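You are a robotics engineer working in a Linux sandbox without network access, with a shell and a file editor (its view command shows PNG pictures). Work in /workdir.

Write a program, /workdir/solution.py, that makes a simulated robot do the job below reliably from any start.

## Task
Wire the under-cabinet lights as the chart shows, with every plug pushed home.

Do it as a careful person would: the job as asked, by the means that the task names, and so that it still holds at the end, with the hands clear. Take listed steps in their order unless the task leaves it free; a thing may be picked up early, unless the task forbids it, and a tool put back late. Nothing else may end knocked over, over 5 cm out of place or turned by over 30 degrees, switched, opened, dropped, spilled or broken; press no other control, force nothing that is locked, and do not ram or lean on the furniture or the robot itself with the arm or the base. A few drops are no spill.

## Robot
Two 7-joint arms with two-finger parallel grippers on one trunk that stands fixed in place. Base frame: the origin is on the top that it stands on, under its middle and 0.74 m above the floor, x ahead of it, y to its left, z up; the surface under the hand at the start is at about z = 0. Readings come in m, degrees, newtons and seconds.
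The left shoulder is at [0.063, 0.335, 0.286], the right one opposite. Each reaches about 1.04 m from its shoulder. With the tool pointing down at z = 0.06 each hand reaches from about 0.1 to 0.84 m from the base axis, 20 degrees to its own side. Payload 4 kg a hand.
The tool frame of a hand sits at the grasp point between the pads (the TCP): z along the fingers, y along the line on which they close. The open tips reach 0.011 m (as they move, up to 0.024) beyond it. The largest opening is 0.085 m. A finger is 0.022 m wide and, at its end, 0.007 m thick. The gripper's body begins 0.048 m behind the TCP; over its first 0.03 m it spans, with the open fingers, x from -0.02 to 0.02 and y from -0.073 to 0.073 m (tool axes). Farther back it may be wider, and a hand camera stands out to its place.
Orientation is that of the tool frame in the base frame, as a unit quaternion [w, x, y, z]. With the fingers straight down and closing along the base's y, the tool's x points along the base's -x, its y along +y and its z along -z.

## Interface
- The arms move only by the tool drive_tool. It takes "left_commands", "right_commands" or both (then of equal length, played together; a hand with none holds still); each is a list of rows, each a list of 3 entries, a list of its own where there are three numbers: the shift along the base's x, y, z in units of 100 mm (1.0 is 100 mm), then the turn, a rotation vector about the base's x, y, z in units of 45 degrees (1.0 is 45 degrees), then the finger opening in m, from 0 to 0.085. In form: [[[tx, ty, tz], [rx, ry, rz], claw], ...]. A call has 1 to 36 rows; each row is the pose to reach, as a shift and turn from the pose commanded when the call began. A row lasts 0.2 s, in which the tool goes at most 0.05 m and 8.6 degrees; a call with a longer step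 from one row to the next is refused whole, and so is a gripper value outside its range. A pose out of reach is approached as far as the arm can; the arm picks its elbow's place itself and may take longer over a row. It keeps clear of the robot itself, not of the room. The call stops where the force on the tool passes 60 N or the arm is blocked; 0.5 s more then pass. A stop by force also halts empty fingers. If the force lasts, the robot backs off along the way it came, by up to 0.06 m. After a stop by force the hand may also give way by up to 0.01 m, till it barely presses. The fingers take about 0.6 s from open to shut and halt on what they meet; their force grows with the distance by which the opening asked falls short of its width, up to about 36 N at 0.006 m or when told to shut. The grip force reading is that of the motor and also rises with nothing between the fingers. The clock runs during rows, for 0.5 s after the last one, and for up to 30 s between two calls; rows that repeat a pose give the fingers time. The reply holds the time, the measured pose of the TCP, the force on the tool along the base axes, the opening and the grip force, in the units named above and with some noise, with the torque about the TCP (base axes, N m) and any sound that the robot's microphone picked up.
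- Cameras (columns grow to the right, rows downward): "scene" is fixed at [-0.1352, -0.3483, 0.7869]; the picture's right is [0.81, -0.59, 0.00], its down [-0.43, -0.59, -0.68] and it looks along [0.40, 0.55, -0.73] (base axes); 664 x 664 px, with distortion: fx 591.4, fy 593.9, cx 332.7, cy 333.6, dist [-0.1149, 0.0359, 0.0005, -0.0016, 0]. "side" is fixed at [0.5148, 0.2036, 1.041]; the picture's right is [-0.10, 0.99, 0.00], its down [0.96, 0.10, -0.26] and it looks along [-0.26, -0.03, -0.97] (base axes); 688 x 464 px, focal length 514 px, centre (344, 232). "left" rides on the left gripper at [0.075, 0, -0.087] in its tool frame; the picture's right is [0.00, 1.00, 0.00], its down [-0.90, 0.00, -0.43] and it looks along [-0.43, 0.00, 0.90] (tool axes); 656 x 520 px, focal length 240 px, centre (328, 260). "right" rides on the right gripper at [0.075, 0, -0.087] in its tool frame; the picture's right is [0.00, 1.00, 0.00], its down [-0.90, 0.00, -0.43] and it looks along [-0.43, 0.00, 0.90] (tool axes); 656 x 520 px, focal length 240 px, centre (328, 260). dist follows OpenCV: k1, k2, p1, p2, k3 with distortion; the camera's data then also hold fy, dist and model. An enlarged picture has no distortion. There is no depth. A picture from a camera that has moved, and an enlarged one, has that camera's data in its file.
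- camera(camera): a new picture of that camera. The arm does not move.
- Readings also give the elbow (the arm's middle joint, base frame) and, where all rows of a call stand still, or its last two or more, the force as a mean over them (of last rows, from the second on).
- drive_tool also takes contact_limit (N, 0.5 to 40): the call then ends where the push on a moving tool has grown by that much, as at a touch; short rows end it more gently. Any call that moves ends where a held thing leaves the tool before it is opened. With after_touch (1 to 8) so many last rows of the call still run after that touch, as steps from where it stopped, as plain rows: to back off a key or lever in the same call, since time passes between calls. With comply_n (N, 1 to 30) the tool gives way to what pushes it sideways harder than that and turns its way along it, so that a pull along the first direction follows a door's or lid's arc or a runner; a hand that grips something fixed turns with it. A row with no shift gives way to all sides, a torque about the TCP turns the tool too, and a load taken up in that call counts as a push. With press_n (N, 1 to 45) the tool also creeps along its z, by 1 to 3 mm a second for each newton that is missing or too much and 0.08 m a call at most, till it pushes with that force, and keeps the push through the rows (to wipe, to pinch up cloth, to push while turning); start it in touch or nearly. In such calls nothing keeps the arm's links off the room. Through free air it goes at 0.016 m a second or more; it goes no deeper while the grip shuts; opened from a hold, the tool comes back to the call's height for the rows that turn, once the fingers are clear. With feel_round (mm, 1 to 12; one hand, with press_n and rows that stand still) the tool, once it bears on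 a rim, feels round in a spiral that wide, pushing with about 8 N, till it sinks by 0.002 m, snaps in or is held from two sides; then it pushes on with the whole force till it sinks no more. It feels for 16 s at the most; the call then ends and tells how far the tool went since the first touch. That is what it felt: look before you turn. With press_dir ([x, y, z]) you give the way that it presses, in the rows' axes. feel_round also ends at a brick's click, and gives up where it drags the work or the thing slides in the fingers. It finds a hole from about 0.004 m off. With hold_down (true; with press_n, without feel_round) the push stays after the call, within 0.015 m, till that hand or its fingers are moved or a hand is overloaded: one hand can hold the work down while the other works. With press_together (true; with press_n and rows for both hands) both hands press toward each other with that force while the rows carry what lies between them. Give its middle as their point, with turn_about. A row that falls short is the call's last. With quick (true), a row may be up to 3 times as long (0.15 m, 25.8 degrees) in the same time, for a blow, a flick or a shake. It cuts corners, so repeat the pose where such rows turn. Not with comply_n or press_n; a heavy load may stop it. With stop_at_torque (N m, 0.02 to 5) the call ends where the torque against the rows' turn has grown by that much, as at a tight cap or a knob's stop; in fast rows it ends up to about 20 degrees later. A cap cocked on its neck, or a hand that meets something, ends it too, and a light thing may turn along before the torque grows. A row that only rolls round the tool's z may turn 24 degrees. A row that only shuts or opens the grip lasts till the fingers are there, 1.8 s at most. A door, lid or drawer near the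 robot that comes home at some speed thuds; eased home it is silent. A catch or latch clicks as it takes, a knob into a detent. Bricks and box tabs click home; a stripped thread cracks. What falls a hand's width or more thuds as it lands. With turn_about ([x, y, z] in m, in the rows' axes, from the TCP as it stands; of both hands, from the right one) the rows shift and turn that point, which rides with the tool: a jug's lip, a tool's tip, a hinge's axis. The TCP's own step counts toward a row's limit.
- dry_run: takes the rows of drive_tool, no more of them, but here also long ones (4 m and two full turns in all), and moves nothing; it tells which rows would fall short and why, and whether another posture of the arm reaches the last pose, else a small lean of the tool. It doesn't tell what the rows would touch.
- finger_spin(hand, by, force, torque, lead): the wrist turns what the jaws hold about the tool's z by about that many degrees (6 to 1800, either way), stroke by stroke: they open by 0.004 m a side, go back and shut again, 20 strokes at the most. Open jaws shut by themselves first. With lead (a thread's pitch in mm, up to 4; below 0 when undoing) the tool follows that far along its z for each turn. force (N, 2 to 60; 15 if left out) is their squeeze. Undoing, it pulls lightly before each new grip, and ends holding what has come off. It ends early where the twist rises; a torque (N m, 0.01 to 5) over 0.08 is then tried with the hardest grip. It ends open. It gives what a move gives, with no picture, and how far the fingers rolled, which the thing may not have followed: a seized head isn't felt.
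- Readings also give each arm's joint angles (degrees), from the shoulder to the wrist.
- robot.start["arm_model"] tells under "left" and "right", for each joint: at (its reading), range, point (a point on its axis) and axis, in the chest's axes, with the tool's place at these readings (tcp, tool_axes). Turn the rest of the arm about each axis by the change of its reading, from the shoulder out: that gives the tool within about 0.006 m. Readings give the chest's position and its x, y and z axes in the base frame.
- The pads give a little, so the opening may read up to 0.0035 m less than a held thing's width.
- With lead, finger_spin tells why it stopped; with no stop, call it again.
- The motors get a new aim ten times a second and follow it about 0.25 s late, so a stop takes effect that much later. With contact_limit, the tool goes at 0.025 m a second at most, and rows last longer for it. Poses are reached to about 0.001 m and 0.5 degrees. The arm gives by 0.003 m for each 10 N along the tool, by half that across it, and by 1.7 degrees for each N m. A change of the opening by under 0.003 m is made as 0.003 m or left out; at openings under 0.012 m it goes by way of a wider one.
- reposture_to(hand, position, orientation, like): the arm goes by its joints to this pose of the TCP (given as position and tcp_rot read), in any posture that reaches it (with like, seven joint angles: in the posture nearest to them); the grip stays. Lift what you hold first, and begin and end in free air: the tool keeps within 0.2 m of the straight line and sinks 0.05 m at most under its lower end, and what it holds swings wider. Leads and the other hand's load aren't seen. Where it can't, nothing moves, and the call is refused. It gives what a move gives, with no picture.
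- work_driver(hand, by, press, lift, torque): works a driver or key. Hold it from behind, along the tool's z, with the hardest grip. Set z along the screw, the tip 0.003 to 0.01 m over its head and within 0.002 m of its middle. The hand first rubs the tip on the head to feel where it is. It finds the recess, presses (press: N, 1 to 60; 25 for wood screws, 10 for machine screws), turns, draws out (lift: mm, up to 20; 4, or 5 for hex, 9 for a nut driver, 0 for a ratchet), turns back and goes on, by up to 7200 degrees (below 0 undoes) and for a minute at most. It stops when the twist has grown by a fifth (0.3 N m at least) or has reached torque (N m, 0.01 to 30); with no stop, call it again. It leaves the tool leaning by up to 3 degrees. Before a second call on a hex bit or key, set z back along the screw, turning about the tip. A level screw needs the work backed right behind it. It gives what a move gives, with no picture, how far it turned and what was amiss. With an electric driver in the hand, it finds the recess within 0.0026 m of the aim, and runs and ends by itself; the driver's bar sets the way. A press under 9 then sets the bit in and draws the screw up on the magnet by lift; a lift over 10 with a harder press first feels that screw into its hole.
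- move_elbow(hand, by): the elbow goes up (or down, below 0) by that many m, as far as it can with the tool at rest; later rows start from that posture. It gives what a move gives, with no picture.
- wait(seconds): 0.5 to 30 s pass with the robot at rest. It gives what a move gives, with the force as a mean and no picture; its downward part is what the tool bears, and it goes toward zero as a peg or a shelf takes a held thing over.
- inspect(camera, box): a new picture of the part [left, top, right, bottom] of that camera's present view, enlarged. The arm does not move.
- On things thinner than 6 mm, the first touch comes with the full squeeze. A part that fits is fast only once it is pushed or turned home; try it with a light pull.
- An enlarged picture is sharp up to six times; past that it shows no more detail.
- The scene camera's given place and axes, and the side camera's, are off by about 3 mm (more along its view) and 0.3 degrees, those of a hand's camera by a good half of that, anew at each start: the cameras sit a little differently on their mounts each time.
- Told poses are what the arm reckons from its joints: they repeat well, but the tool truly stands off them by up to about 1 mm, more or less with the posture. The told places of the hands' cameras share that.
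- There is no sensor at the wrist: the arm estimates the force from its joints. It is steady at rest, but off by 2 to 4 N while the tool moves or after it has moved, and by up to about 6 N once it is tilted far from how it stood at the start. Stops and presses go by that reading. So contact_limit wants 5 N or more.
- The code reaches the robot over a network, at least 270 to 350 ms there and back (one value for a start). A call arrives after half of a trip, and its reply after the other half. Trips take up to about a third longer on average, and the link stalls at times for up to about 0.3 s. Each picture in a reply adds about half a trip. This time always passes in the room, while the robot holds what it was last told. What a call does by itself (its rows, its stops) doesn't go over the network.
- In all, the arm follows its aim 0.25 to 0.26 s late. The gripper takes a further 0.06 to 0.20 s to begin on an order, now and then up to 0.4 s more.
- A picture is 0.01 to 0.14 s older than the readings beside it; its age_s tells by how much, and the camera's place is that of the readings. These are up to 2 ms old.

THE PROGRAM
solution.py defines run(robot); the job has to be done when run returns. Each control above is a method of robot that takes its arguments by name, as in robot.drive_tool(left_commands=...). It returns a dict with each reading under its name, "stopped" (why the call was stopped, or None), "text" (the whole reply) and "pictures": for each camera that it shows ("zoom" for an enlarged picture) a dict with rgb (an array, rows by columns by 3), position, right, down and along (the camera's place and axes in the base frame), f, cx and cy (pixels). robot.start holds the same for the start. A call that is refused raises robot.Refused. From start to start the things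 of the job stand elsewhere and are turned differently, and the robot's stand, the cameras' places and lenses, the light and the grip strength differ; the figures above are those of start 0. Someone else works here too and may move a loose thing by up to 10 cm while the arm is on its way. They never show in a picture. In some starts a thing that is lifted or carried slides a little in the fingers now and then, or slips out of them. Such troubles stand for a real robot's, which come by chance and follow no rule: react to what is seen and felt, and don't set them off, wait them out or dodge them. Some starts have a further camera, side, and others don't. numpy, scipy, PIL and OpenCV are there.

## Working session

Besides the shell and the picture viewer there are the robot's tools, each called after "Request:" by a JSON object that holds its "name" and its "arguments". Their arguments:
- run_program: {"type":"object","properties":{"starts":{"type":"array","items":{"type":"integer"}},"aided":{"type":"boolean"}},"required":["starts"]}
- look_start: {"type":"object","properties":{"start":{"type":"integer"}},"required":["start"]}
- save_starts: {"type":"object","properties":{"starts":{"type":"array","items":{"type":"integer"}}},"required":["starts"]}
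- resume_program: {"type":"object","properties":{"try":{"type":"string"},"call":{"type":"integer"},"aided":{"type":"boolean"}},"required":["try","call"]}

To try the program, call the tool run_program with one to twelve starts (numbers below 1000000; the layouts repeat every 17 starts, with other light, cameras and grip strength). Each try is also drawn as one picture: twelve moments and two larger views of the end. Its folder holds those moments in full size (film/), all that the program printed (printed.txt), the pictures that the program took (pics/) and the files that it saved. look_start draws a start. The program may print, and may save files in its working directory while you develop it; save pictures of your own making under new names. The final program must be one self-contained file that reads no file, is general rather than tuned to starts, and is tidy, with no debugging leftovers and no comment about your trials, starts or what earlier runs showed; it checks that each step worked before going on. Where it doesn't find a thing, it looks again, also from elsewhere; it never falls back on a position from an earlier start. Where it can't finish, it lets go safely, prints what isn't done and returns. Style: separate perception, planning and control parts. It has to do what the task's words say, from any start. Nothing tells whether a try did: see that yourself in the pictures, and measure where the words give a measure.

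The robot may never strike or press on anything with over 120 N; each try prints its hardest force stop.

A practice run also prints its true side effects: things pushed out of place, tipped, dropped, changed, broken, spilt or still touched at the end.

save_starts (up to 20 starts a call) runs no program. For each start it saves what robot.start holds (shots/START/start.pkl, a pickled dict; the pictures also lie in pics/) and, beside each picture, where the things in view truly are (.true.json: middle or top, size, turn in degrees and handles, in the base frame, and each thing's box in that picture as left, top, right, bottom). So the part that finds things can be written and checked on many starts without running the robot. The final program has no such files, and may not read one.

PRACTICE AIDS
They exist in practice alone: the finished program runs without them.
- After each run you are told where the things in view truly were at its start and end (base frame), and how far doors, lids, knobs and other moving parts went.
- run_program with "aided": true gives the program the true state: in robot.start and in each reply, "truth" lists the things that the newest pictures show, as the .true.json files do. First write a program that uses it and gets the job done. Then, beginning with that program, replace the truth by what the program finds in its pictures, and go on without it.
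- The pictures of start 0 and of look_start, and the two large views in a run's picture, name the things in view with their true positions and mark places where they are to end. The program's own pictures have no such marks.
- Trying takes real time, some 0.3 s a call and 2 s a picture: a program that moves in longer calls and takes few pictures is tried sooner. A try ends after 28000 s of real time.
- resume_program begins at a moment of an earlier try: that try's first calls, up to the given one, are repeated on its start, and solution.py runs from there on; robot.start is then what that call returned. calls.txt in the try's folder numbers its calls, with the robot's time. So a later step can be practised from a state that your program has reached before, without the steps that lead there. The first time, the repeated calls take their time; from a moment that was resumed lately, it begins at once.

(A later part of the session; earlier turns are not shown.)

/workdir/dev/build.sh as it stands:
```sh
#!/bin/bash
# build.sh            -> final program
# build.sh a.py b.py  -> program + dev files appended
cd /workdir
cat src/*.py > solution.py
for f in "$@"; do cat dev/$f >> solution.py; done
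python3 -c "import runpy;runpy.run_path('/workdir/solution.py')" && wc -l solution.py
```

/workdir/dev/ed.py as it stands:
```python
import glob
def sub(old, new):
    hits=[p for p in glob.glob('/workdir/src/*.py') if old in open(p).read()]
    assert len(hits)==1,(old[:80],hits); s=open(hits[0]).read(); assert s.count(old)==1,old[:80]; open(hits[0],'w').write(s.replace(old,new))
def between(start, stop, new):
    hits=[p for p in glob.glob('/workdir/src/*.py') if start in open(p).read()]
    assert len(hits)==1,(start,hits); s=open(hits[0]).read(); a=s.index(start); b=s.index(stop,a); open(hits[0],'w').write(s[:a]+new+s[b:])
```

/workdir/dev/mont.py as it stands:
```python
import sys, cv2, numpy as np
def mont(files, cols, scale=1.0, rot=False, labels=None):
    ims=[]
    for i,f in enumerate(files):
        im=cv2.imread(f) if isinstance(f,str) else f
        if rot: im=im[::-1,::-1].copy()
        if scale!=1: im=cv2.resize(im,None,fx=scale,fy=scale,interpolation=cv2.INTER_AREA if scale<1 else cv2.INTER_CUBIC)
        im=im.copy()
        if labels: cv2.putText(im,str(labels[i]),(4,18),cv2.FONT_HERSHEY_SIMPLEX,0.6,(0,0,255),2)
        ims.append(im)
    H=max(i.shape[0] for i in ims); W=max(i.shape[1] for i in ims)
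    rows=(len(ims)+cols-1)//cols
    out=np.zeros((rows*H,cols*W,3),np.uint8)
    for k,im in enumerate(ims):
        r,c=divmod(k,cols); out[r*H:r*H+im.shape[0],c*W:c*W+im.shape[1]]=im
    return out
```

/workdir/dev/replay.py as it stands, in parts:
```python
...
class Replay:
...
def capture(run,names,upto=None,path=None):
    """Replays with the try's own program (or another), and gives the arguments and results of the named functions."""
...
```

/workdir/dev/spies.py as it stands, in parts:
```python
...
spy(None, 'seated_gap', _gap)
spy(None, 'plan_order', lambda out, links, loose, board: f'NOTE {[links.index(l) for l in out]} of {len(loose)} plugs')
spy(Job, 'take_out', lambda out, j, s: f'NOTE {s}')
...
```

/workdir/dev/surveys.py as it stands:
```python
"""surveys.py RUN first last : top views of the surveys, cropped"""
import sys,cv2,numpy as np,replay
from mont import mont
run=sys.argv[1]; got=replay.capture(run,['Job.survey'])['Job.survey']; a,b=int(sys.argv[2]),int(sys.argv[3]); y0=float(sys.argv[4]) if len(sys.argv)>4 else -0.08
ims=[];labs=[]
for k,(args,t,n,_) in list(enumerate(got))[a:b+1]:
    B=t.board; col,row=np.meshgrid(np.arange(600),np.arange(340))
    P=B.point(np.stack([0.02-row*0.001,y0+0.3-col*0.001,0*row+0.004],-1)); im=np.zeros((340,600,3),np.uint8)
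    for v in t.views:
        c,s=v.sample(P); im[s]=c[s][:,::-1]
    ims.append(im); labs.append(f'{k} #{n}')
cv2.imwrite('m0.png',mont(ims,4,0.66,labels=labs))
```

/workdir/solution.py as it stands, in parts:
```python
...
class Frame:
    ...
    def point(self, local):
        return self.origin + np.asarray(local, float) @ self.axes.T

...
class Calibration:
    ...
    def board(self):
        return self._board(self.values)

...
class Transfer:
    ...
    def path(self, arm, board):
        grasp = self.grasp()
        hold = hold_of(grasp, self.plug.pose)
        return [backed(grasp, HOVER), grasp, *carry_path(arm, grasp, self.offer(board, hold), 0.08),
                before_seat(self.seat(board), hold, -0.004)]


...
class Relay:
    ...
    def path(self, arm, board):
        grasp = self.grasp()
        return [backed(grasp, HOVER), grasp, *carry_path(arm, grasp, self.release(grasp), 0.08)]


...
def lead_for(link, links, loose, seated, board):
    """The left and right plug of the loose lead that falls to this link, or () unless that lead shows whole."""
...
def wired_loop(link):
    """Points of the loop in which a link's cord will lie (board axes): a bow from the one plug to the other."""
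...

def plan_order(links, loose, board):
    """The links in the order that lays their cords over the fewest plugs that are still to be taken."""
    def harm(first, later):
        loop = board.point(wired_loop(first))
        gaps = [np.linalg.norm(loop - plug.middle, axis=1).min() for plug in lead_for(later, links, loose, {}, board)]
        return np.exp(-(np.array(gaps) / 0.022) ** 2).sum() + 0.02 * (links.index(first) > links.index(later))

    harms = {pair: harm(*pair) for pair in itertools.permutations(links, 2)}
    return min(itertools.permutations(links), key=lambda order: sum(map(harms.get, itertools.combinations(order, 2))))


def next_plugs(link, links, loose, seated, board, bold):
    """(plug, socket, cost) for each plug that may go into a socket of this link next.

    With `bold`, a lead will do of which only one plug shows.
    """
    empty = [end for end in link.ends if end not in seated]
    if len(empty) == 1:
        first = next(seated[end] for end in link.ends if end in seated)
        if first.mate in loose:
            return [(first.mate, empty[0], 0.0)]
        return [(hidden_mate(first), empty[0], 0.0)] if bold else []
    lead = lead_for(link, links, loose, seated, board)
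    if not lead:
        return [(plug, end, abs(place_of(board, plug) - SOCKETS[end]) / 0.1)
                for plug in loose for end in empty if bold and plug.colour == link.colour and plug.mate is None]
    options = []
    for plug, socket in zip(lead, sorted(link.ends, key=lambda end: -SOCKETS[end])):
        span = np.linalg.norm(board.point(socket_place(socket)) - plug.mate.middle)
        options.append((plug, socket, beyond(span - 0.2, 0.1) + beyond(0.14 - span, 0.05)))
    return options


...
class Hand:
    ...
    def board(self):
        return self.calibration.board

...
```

View /workdir/dev/m0.png

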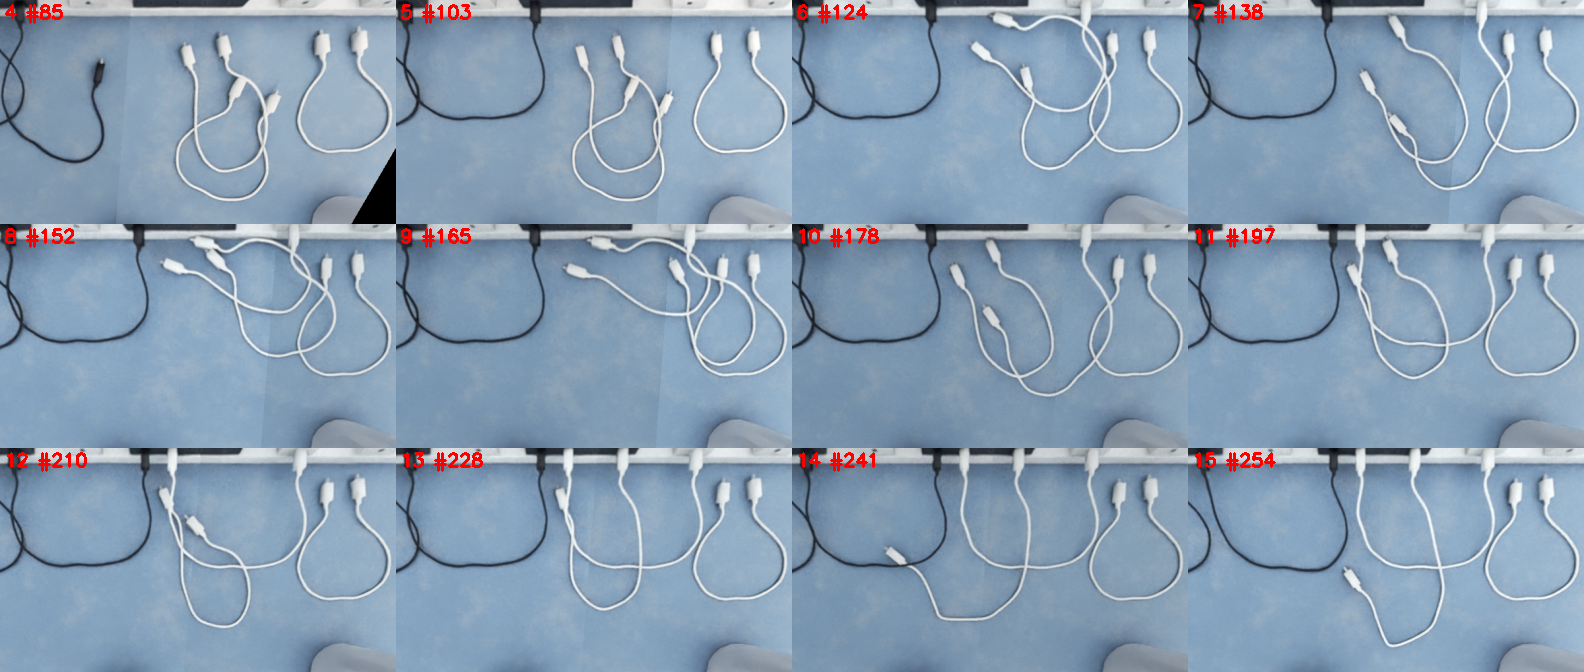

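```bash
cd /workdir/dev && python3 - <<'EOF'
from ed import *
between('def plan_order(','def next_plugs(','''def plan_order(links, loose, board):
    """The links in the order that leaves the fewest plugs under a cord when their turn comes."""
    def covered(plugs, cord, spread):
        return sum(np.exp(-(np.linalg.norm(cord - plug.middle, axis=1).min() / spread) ** 2) for plug in plugs)

    def harm(first, later):
        by_wired = covered(leads[later], board.point(wired_loop(first)), 0.022)
        by_loose = covered(leads[first], leads[later][0].cord, 0.014) if leads[later] else 0.0
        return by_wired + by_loose + 0.1 * (links.index(first) > links.index(later))

    leads = {link: lead_for(link, links, loose, {}, board) for link in links}
    harms = {pair: harm(*pair) for pair in itertools.permutations(links, 2)}
    return min(itertools.permutations(links), key=lambda order: sum(map(harms.get, itertools.combinations(order, 2))))


''')
EOF
cd .. && dev/build.sh hooks.py spies.py && cd dev && cat > t_order2.py <<'EOF'
import replay,sys,glob,os,itertools,numpy as np
for d in sorted(glob.glob('/workdir/runs/030_*'))+['/workdir/runs/029_start7003']:
    run=os.path.basename(d); R=replay.Replay(run)
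    n=[k for k in R.pic_of if R.calls[k][1].get('box',[1])[:2]==[0,0]][0]
    got=replay.capture(run,['plan_order'],upto=n+1,path='/workdir/solution.py')['plan_order']
    if not got: print(run,'none'); continue
    (links,loose,board),out=got[0][:2]; m=sys.modules['prog']
    leads=[m.lead_for(l,links,loose,{},board) for l in links]
    near=lambda plugs,cord:[int(1000*np.linalg.norm(cord-p.middle,axis=1).min()) for p in plugs]
    W=[(a,b,near(leads[b],board.point(m.wired_loop(links[a])))) for a,b in itertools.permutations(range(5),2)]
    L=[(a,b,near(leads[b],leads[a][0].cord)) for a,b in itertools.permutations(range(5),2) if leads[a]]
    print(run,int(run[9:])%17,[links.index(l) for l in out],'missing',[i for i in range(5) if not leads[i]],'loop on',[w for w in W if w[2] and min(w[2])<27],'cord on',[w for w in L if w[2] and min(w[2])<20])
EOF
python3 t_order2.py | grep -v "^replay"
```

```text
2269 solution.py
030_start7140 0 [0, 2, 1, 3, 4] missing [] loop on [(1, 2, [1, 54]), (2, 1, [29, 23]), (2, 3, [24, 84]), (4, 2, [71, 18]), (4, 3, [9, 36])] cord on []
030_start7141 1 [0, 1, 3, 2, 4] missing [] loop on [(1, 2, [17, 67]), (2, 1, [54, 1]), (2, 3, [10, 52]), (3, 2, [17, 38]), (4, 2, [55, 4]), (4, 3, [27, 23])] cord on []
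030_start7142 2 [0, 1, 2, 3, 4] missing [] loop on [(2, 1, [25, 28]), (2, 3, [25, 80]), (4, 2, [9, 45]), (4, 3, [17, 18])] cord on [(2, 3, [17, 11])]
030_start7145 5 [0, 1, 3, 2, 4] missing [4] loop on [(1, 2, [2, 57]), (2, 1, [54, 4]), (2, 3, [2, 44]), (3, 2, [24, 30]), (4, 2, [73, 22])] cord on []
030_start7147 7 [2, 1, 0, 3, 4] missing [] loop on [(0, 1, [1, 54]), (2, 3, [12, 64]), (3, 2, [52, 3]), (4, 3, [26, 41])] cord on []
030_start7149 9 [3, 2, 1, 0, 4] missing [] loop on [(0, 1, [14, 46]), (1, 2, [60, 5]), (2, 3, [41, 8]), (4, 3, [2, 37])] cord on []
030_start7150 10 [0, 1, 3, 2, 4] missing [4] loop on [(1, 2, [42, 9]), (2, 1, [57, 6]), (2, 3, [11, 26]), (3, 2, [69, 16])] cord on []
030_start7151 11 [0, 1, 2, 3, 4] missing [] loop on [(1, 2, [23, 78]), (2, 1, [74, 21]), (2, 3, [8, 46]), (3, 2, [11, 44]), (4, 2, [49, 6]), (4, 3, [5, 22])] cord on []
030_start7152 12 [0, 1, 2, 3, 4] missing [] loop on [(1, 2, [25, 81]), (2, 1, [30, 17]), (2, 3, [16, 36]), (3, 2, [14, 41]), (4, 2, [50, 6]), (4, 3, [12, 36])] cord on [(2, 3, [11, 66])]
030_start7153 13 [2, 1, 0, 3, 4] missing [] loop on [(1, 2, [25, 82]), (2, 3, [23, 77]), (3, 2, [1, 45]), (4, 2, [50, 4])] cord on []
029_start7003 16 [2, 1, 0, 3, 4] missing [] loop on [(0, 1, [13, 69]), (1, 2, [1, 56]), (3, 2, [25, 30]), (4, 2, [71, 17])] cord on []
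```

```bash
cd /workdir/dev && grep -E "^survey" ../runs/030_start7145/log.txt | sed -n '1p;6,14p' | cut -c1-300 | sed 's/  */ /g'; python3 surveys.py 030_start7145 5 16 -0.06
```

```text
survey [4.3s] y=0.00 b[0.379 0.108]h-34>1 c114 | b[0.347 0.061]h-35>0 c114 | b[0.352 0.353]h-28>3 c113 | b[0.326 0.304]h-28>2 c113 | w[ 0.362 -0.149]h-30>5 c27 | w[ 0.333 -0.197]h-31>4 c27 | w[ 0.328 -0.041]h-6>7 c23 | w[ 0.321 -0.097]h-7>6 c23 | w[ 0.314 -0.299]h-9>None c210
survey [2.6s] y=-0.13 w[ 0.321 -0.097]h-7>5 c131 | w[ 0.333 -0.197]h-30>3 c131 | w[ 0.313 -0.299]h-8>4 c149 | w[ 0.361 -0.149]h-30>1 c131 | w[ 0.306 -0.355]h-8>2 c149 | w[ 0.327 -0.041]h-6>0 c131
survey [2.4s] y=-0.13 w[ 0.314 -0.299]h-9>3 c58 | w[ 0.333 -0.197]h-30>CONTROLLER 1 c60 | w[ 0.321 -0.097]h-7>None c77 | w[ 0.306 -0.355]h-9>0 c58
survey [2.3s] y=-0.01 w[ 0.314 -0.299]h-10>2 c50 | w[ 0.321 -0.098]h-7>3 c14 | w[ 0.306 -0.356]h-10>0 c50 | w[ 0.328 -0.042]h-7>1 c14 | w[ 0.276 -0.099]h-155>None c14
survey [1.9s] y=-0.01 w[ 0.314 -0.299]h-8>1 c134 | w[ 0.306 -0.354]h-8>0 c134 | w[ 0.328 -0.041]h-6>3 c113 | w[ 0.267 -0.022]h-39>2 c113
survey [1.9s] y=-0.01 w[0.237 0.046]h-24>3 c116 | w[ 0.314 -0.299]h-7>2 c147 | w[ 0.306 -0.355]h-8>1 c147 | w[ 0.33 -0.042]h-24>0 c116
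survey [1.8s] y=-0.01 w[ 0.314 -0.299]h-8>1 c151 | w[ 0.307 -0.356]h-15>0 c151 | w[ 0.334 -0.047]h-43>SINK c144
survey [1.6s] y=-0.01 w[ 0.306 -0.355]h-10>1 c148 | w[ 0.314 -0.299]h-10>0 c148 | w[0.325 0.125]h-25>SINK c117
survey [1.5s] y=-0.20 w[ 0.306 -0.354]h-9>1 c146 | w[ 0.314 -0.298]h-9>0 c146
survey [1.5s] y=-0.20 w[ 0.315 -0.299]h-5>PANTRY c149
```

View /workdir/dev/m0.png

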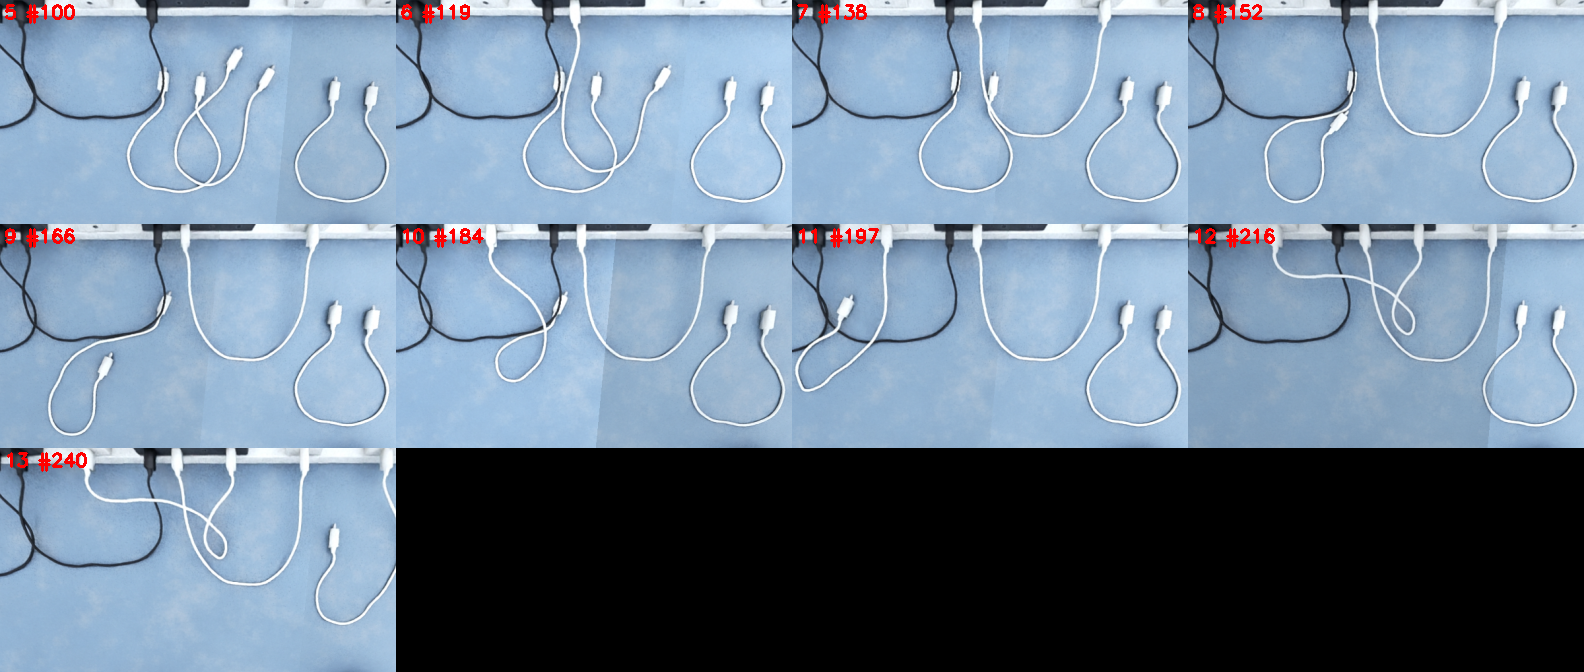

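```bash
cd /workdir && dev/build.sh && python3 dev/lint.py; cat src/20_board.py src/30_plug.py
```

```text
2172 solution.py
unused local angles in rings
unused local shades in __init__
unused local tool in finger_blocks
unused local xs in finger_blocks
unused local zs in finger_blocks
unused local x in plug_patterns
unused local y in plug_patterns
unused local cost in pair_off
unused local best in pair_off
unused local layer in area
unused local xs in area
unused local ys in area
unused local z in area
unused local rated in plan_route
unused local name in poses_for
unused local socket in neighbours
unused local seat in seating_cost
unused local cost in plan_transfer
unused local board in path
unused local arm in pinches
unused local board in place_of
unused local seated in lead_for
unused local board in lead_for
unused local loose in plan_order
unused local harm in plan_order
unused local base in _drive
unused local search in sight_sockets
unused local view in sight_sockets
unused local lean in push_home
unused local link in plugs_of
unused local view in measure_gaps
long lines []
# =============================================================================
# Perception: the board and its sockets
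# =============================================================================

def socket_place(name):
    return np.array([0.0, SOCKETS[name], SOCKET_HEIGHT])


def board_evidence(views, corner, cell, shape):
    """Maps, seen from above, of yellow print, dark housings and the brown rail."""
    grid = plane_grid(np.array([*corner, LABEL_HEIGHT]), np.array([cell / 2, 0, 0]),
                      np.array([0, cell / 2, 0]), 2 * shape[1], 2 * shape[0])
    total, count = np.zeros((*shape, 3), np.float32), np.zeros((*shape, 1), np.float32)
    for view in views:
        colours, seen = view.sample(grid)
        red, green, blue = np.moveaxis(colours, -1, 0)
        low, high = np.minimum(red, green), np.maximum(red, green)
        yellow = (low - blue) / (low + 20) - 1.5 * np.maximum((high - low) / (high + 20) - 0.08, 0)
        yellow = np.clip((yellow - 0.12) / 0.2, 0, 1) * (low > 90)
        dark = colours.max(axis=-1) < 115
        brown = (red > 1.15 * green) & (green > blue)
        layers = np.dstack([yellow, dark, brown]).astype(np.float32) * seen[..., None]
        layers = cv2.resize(cv2.GaussianBlur(layers, (0, 0), 0.01 / cell), shape[::-1], interpolation=cv2.INTER_AREA)
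        wide = cv2.GaussianBlur(layers, (0, 0), 0.025 / cell)
        total += np.minimum(np.maximum(layers - 0.7 * wide, 0) / np.float32([0.2, 0.4, 0.4]), 1)
        count += seen[::2, ::2, None]
    return total / np.sqrt(np.maximum(count, 1))


def find_board(views):
    """The board's pose to about a centimetre, from its labels, housings and rail, or None."""
    corner, cell, shape = np.array([-0.2, -1.1]), 0.004, (550, 400)
    evidence = board_evidence(views, corner, cell, shape)
    marks = [(0, LABEL_DEPTH, y, 1.0) for y in SOCKETS.values()]
    marks += [(1, 0.03, y, 0.4) for y in (0.39, 0.34, 0.205, -0.02, -0.095)]
    marks += [(2, BOARD_BACK, y, 0.4) for y in np.linspace(-0.35, 0.38, 6)]
    layer, depth, side, weight = np.array(marks).T
    layer, places = layer.astype(int), np.column_stack([depth, side])
    pad = 130
    padded = np.pad(np.moveaxis(evidence, -1, 0), ((0, 0), (pad, pad), (pad, pad)))
    best = (0.0, None)
    for heading in np.arange(-180, 180, 1.5):
        steps = np.round(places @ turn(heading)[:2, :2].T / cell).astype(int) + pad
        score = sum(w * padded[k, row:row + shape[0], column:column + shape[1]]
                    for k, w, (column, row) in zip(layer, weight.astype(np.float32), steps))
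        row, column = np.unravel_index(score.argmax(), shape)
        if score[row, column] > best[0]:
            best = (score[row, column], np.array([*(corner + cell * np.array([column, row])), heading]))
    if best[1] is None:
        return None

    def labels_at(pose):
        cells = (pose[:2] + places[layer == 0] @ turn(pose[2])[:2, :2].T - corner) / cell - 0.25
        return ndimage.map_coordinates(evidence[..., 0], cells.T[::-1], order=1)

    offsets = itertools.product(np.linspace(-0.006, 0.006, 7), np.linspace(-0.006, 0.006, 7), np.linspace(-2, 2, 9))
    pose = max((best[1] + offset for offset in offsets), key=lambda pose: labels_at(pose).sum())
    if np.sum(labels_at(pose) > 0.25) < 7:
        return None
    return frame([pose[0], pose[1], 0.0], pose[2])


def find_socket(view, board, name, search):
    """Where an empty socket (a dark disc in a bright ring) shows in the picture, or None."""
    cell, margin = 1e-4, 42
    half = int(search / cell) + margin
    across, down = -board.axes[:, 1] * cell, -UP * cell
    corner = board.point(socket_place(name)) - half * (across + down)
    colours, seen = view.sample(plane_grid(corner, across, down, 2 * half + 1, 2 * half + 1))
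    grey = cv2.GaussianBlur(colours.mean(axis=-1), (0, 0), 1.0)
    radius = np.hypot(*np.mgrid[-margin:margin + 1, -margin:margin + 1]) * cell
    hole = radius < SOCKET_RADIUS - 0.0005
    ring = (radius > SOCKET_RADIUS + 0.0001) & (radius < SOCKET_RADIUS + 0.0006)
    pattern = (ring / ring.sum() - hole / hole.sum()).astype(np.float32)
    score = cv2.matchTemplate(np.log(grey + 15), pattern, cv2.TM_CCORR)
    score[~ndimage.minimum_filter(seen, 2 * margin + 1)[margin:-margin, margin:-margin]] = 0
    if score.max() < 0.25:
        return None
    centre = np.array(np.unravel_index(score.argmax(), score.shape)[::-1], float) + margin
    angles = np.linspace(0, 2 * np.pi, 48, endpoint=False)
    spokes = np.column_stack([np.cos(angles), np.sin(angles)])
    steps = SOCKET_RADIUS / cell + np.arange(-9, 9, 0.25)
    terms = np.column_stack([spokes, np.ones(len(angles))])
    for _ in range(3):
        cells = centre + spokes[:, None] * steps[:, None]
        rise = np.gradient(ndimage.map_coordinates(grey, [cells[..., 1], cells[..., 0]], order=1), axis=1)
        weights = np.maximum(rise - 0.5 * rise.max(axis=1, keepdims=True), 0) + 1e-9
        rim = weights @ steps / weights.sum(axis=1)
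        good = np.ones(len(rim), bool)
        for limit in (3.0, 2.0, 1.5):
            circle = np.linalg.lstsq(terms[good], rim[good], rcond=None)[0]
            good = np.abs(rim - terms @ circle) < limit
            if good.sum() < 8:
                return None
        centre += circle[:2]
    if good.mean() < 0.7 or abs(circle[2] * cell - SOCKET_RADIUS) > 0.0005:
        return None
    return view.project(corner + centre[0] * across + centre[1] * down)


class Calibration:
    """How a hand's camera truly sits on its mount, and where that arm finds the board.

    Both are fitted to all the sockets that the camera has seen so far.
    """
    SPREAD = np.array([0.002] * 3 + [0.003] * 3 + [0.01, 0.01, 1.0])

    def __init__(self, board):
        self.rough_board = board
        self.values = np.zeros(9)
        self.sightings = []

    @property
    def board(self):
        return self._board(self.values)

    def _board(self, values):
        return self.rough_board @ frame([values[6], values[7], 0.0], values[8])

    def corrected(self, view):
        return replace(view, camera=view.camera.nudged(self.values[:6]))

    def add(self, told_view, name, pixel):
        ray = (pixel - told_view.centre) / told_view.focal
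        self.sightings.append((told_view.camera, socket_place(name), ray))

    def _misses(self, values):
        board, misses = self._board(values), []
        for camera, place, ray in self.sightings:
            local = camera.nudged(values[:6]).local(board.point(place))
            misses.append(local[:2] - ray * local[2])
        return np.array(misses)

    def solve(self):
        """Fits anew, and tells how many sightings agree with the fit."""
        if not self.sightings:
            return 0
        for soft in (30.0, 3.0):
            self.values = self.SPREAD * robust_fit(lambda scaled: self._misses(scaled * self.SPREAD).ravel() / 0.0002,
                                                   self.values / self.SPREAD, soft, rounds=3)
        return int(np.sum(np.linalg.norm(self._misses(self.values), axis=1) < 0.001))


def nearest_on_ray(view, pixel, point):
    """The point of a pixel's ray that lies nearest to the given point."""
    ray = unit(view.camera.axes @ np.append((pixel - view.centre) / view.focal, 1.0))
    return view.camera.origin + ray * np.dot(point - view.camera.origin, ray)


# =============================================================================
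# Perception: the exact pose of one plug
# =============================================================================

def box_corners(xs, ys, zs):
    return np.array(list(itertools.product(xs, ys, zs)))


def rings(*sections):
    angles = np.linspace(0, 2 * np.pi, 24, endpoint=False)
    return np.array([[x, r * np.cos(a), r * np.sin(a)] for x, r in sections for a in angles])


GLARE = 0.5  # pixels
PLUG_PARTS = {
    "body": box_corners((-BODY_LENGTH, 0.0), (-BODY_HALF, BODY_HALF), (-BODY_HALF, BODY_HALF)),
    "sleeve": rings((-BODY_LENGTH, SLEEVE_RADII[0]), (-PLUG_TAIL, SLEEVE_RADII[1])),
    "pin": rings((0.0, PIN_RADIUS), (0.0065, PIN_RADIUS), (0.008, 0.0023), (0.0093, 0.0014), (PIN_LENGTH, 0.0002)),
}


def depth_inside(hull, pixels):
    """How far pixels lie within a convex outline (below zero outside it)."""
    sides = unit(np.roll(hull, -1, axis=0) - hull)
    inward = np.column_stack([-sides[:, 1], sides[:, 0]])
    return np.min(pixels @ inward.T - np.sum(hull * inward, axis=1), axis=1)


def hull_order(pixels):
    return cv2.convexHull(pixels.astype(np.float32), returnPoints=False).ravel()


def plug_outline(view, pose, hidden_by):
    """Points (plug axes) on a plug's outline, their outward normals, and which are the pin's."""
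    scale = view.focal[0] / view.camera.local(pose.origin)[2]
    hulls, samples = {}, {}
    for name, corners in PLUG_PARTS.items():
        pixels = view.project(pose.point(corners))
        order = hull_order(pixels)
        hulls[name] = pixels[order]
        ring = np.append(order, order[0])
        sides = np.diff(pixels[ring], axis=0)
        run = np.append(0, np.cumsum(np.linalg.norm(sides, axis=1)))
        at = np.arange(0.5, run[-1], 0.0006 * scale)
        side = np.searchsorted(run, at) - 1
        share = ((at - run[side]) / (run[side + 1] - run[side]))[:, None]
        points = corners[ring[side]] * (1 - share) + corners[ring[side + 1]] * share
        samples[name] = points, unit(sides[side])[:, ::-1] * [1, -1]
    blockers = [pixels[hull_order(pixels)] for pixels in map(view.project, hidden_by)]
    kept = []
    for name, (points, normals) in samples.items():
        pixels = view.project(pose.point(points))
        free = view.shows(pixels, 2.0)
        for hull in [hull for other, hull in hulls.items() if other != name] + blockers:
            free &= depth_inside(hull, pixels) < -0.0004 * scale
        if name == "sleeve":
            free &= (points[:, 0] > -PLUG_TAIL + 0.0003) | (np.abs(points[:, 1]) > CORD_RADIUS)
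        kept.append((points[free], normals[free], np.full(free.sum(), name == "pin")))
    return [np.concatenate(column) for column in zip(*kept)]


class EdgeImage:
    """Tells how strongly a picture changes from plug to background across an outline."""

    def __init__(self, view, colour, near):
        self.view = view
        self.scale = view.focal[0] / view.camera.local(near)[2]
        blur = max(0.7, 0.00012 * self.scale)
        brightness = np.float32(np.percentile(view.rgb[::8, ::8], 70) + 20)
        shades = cv2.GaussianBlur(view.rgb.astype(np.float32), (0, 0), blur) / brightness
        self.sign = 1.0 if colour == "black" else -1.0
        self.channel = 2 if colour == "black" else 0
        self.slopes = [cv2.Sobel(shades, cv2.CV_32F, dx, 1 - dx, scale=np.hypot(blur, 1.0) / 8) for dx in (1, 0)]

    def strength(self, pixels, normals, on_pin):
        """Pixels come as rows, one row for each outline point."""
        x, y = np.moveaxis(np.clip(pixels, -99, 9999).astype(np.float32), -1, 0)
        slope_x, slope_y = (cv2.remap(slope, x, y, cv2.INTER_LINEAR) for slope in self.slopes)
        across = slope_x * normals[:, None, :1] + slope_y * normals[:, None, 1:]
        along = slope_y * normals[:, None, :1] - slope_x * normals[:, None, 1:]
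        painted = self.sign * across[..., self.channel] - 0.5 * np.abs(along[..., self.channel])
        metal = np.abs(across).max(axis=-1) - 0.5 * np.abs(along).max(axis=-1)
        return np.maximum(np.where(on_pin[:, None], metal, painted), 0)


@dataclass
class PlugFit:
    pose: Frame
    body_match: float
    end_match: float

    @property
    def match(self):
        return (self.body_match + self.end_match) / 2


def fit_plug(edges, guess, expected, spread, searches, hidden_by=()):
    """Fits the plug's outline to the picture's edges, starting from guess.

    `spread` is how far the pose may be from `expected` (metres and radians, plug axes).
    Glare widens or narrows the outline all round, so that is fitted along with the pose.
    """
    view, scale = edges.view, edges.scale
    tolerance = max(0.6, 0.00015 * scale)
    middle = Frame(np.array([-BODY_LENGTH / 2, 0.0, 0.0]), np.eye(3))
    anchor, to_front = expected @ middle, middle.inverse()
    offset = anchor.inverse() @ guess @ middle
    values = np.append(np.concatenate([offset.origin, Rotation.from_matrix(offset.axes).as_rotvec()]) / spread, 0.0)

    def pose_of(values):
        return anchor.nudged(values[:6] * spread) @ to_front

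    for search in searches:
        points, normals, on_pin = plug_outline(view, pose_of(values), hidden_by)
        if len(points) < 12:
            return PlugFit(guess, 0.0, 0.0)
        pixels = view.project(pose_of(values).point(points))
        steps = np.linspace(-1, 1, 81) * max(search * scale, 2.5)
        strength = edges.strength(pixels[:, None] + normals[:, None] * steps[:, None], normals, on_pin)
        peaks = (strength == ndimage.maximum_filter1d(strength, 5, axis=1)) & (np.abs(steps) < steps[-1])
        favoured = np.minimum(strength, 0.1 + 0.2 * strength) * peaks * (1 - 0.6 * (steps / steps[-1]) ** 2)
        best = favoured.argmax(axis=1)
        found = (strength * peaks)[np.arange(len(best)), best] > np.where(on_pin, 0.015, 0.03)
        targets = np.sum(pixels * normals, axis=1) + steps[best]

        def misses(values):
            glare = values[6] * GLARE * ~on_pin
            return np.sum(view.project(pose_of(values).point(points)) * normals, axis=1) + glare - targets

        values = robust_fit(lambda values: 0.5 * misses(values)[found] / tolerance, values,
                            soft=max(0.5, 0.125 * steps[-1] / tolerance), rounds=4)
    matched = found & (np.abs(misses(values)) < 2.5 * tolerance)
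    on_body = (points[:, 0] >= -BODY_LENGTH - 1e-6) & ~on_pin
    return PlugFit(pose_of(values), matched[on_body].sum() / max(on_body.sum(), 1),
                   matched[~on_body].sum() / max((~on_body).sum(), 1))


def fit_lying_plug(edges, guess):
    """The pose of a plug on the table, where it may rest on a cord."""
    spread = np.array([0.01, 0.01, 0.0006, 0.05, 0.05, 0.3])
    return fit_plug(edges, guess, guess, spread, (0.004, 0.003, 0.002, 0.001, 0.0005))


def finger_blocks(tool):
    """The corners of both fingertips as they hold a plug, with a margin."""
    xs, zs = (-FINGER_HALF_WIDTH, FINGER_HALF_WIDTH), (-0.03, FINGER_REACH)
    return [tool.point(box_corners(xs, (side * (BODY_HALF - 0.0008), side * 0.03), zs)) for side in (-1, 1)]


def fit_held_plug(view, colour, tool, expected):
    """The pose of the plug between the fingers, where it may have slid or swivelled, or None."""
    edges, hidden_by = EdgeImage(view, colour, expected.origin), finger_blocks(tool)
    searches = (0.003, 0.002, 0.001, 0.0005)
    best = fit_plug(edges, expected, expected, np.array([0.003, 0.0007, 0.001, 0.01, 0.04, 0.01]), searches, hidden_by)
    if min(best.body_match, best.end_match) < 0.7:
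        spread, bar = np.array([0.006, 0.0007, 0.003, 0.01, 0.2, 0.01]), max(best.match + 0.12, 0.68)
        for slide, pitch in itertools.product((0.0, 0.005, -0.005, 0.01, -0.01), (0, 15, -15)):
            guess = expected @ frame([slide - BODY_LENGTH / 2, 0, 0], pitch=pitch) @ frame([BODY_LENGTH / 2, 0, 0])
            fit = fit_plug(edges, guess, expected, spread, searches, hidden_by)
            if fit.match > bar:
                best, bar = fit, fit.match + 0.05
    return best.pose if best.match > 0.55 else None


def seated_gap(view, colour, seat):
    """How far the plug in a socket stands out from its seat, or None where no plug shows clearly."""
    edges = EdgeImage(view, colour, seat.origin)
    over_board = [seat.point(box_corners((BOARD_FRONT, 0.02), (-0.02, 0.02), (-0.008, 0.008)))]
    spread, searches = np.array([0.004, 0.0015, 0.0005, 0.3, 0.03, 0.03]), (0.003, 0.002, 0.001, 0.0005)
    guesses = [seat @ frame([-gap, 0.0, 0.0]) for gap in (0.0, 0.003, 0.006)]
    fit = max((fit_plug(edges, guess, guess, spread, searches, over_board) for guess in guesses),
              key=lambda fit: fit.match)
    return -seat.local(fit.pose.origin)[0] if fit.match > 0.7 else None
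```

```bash
cd /workdir && grep -cE "pickle|open\(|DevStop|spy|truth" solution.py; grep -nE "print\(" solution.py; md5sum solution.py; cp solution.py dev/final_candidate_1.py; rm -rf src_backup_027.tmp; mv src_backup_027 dev/
```

```text
0
2159:            print("Not done: nothing is wired, since the board was not found or the chart could not be read.")
2162:                print(f"Not done: the {link}.")
2164:            print(f"Not done: the plug in {socket} is not pushed home.")
bd1e75c454c014226e071c84612d5ed4  solution.py
```

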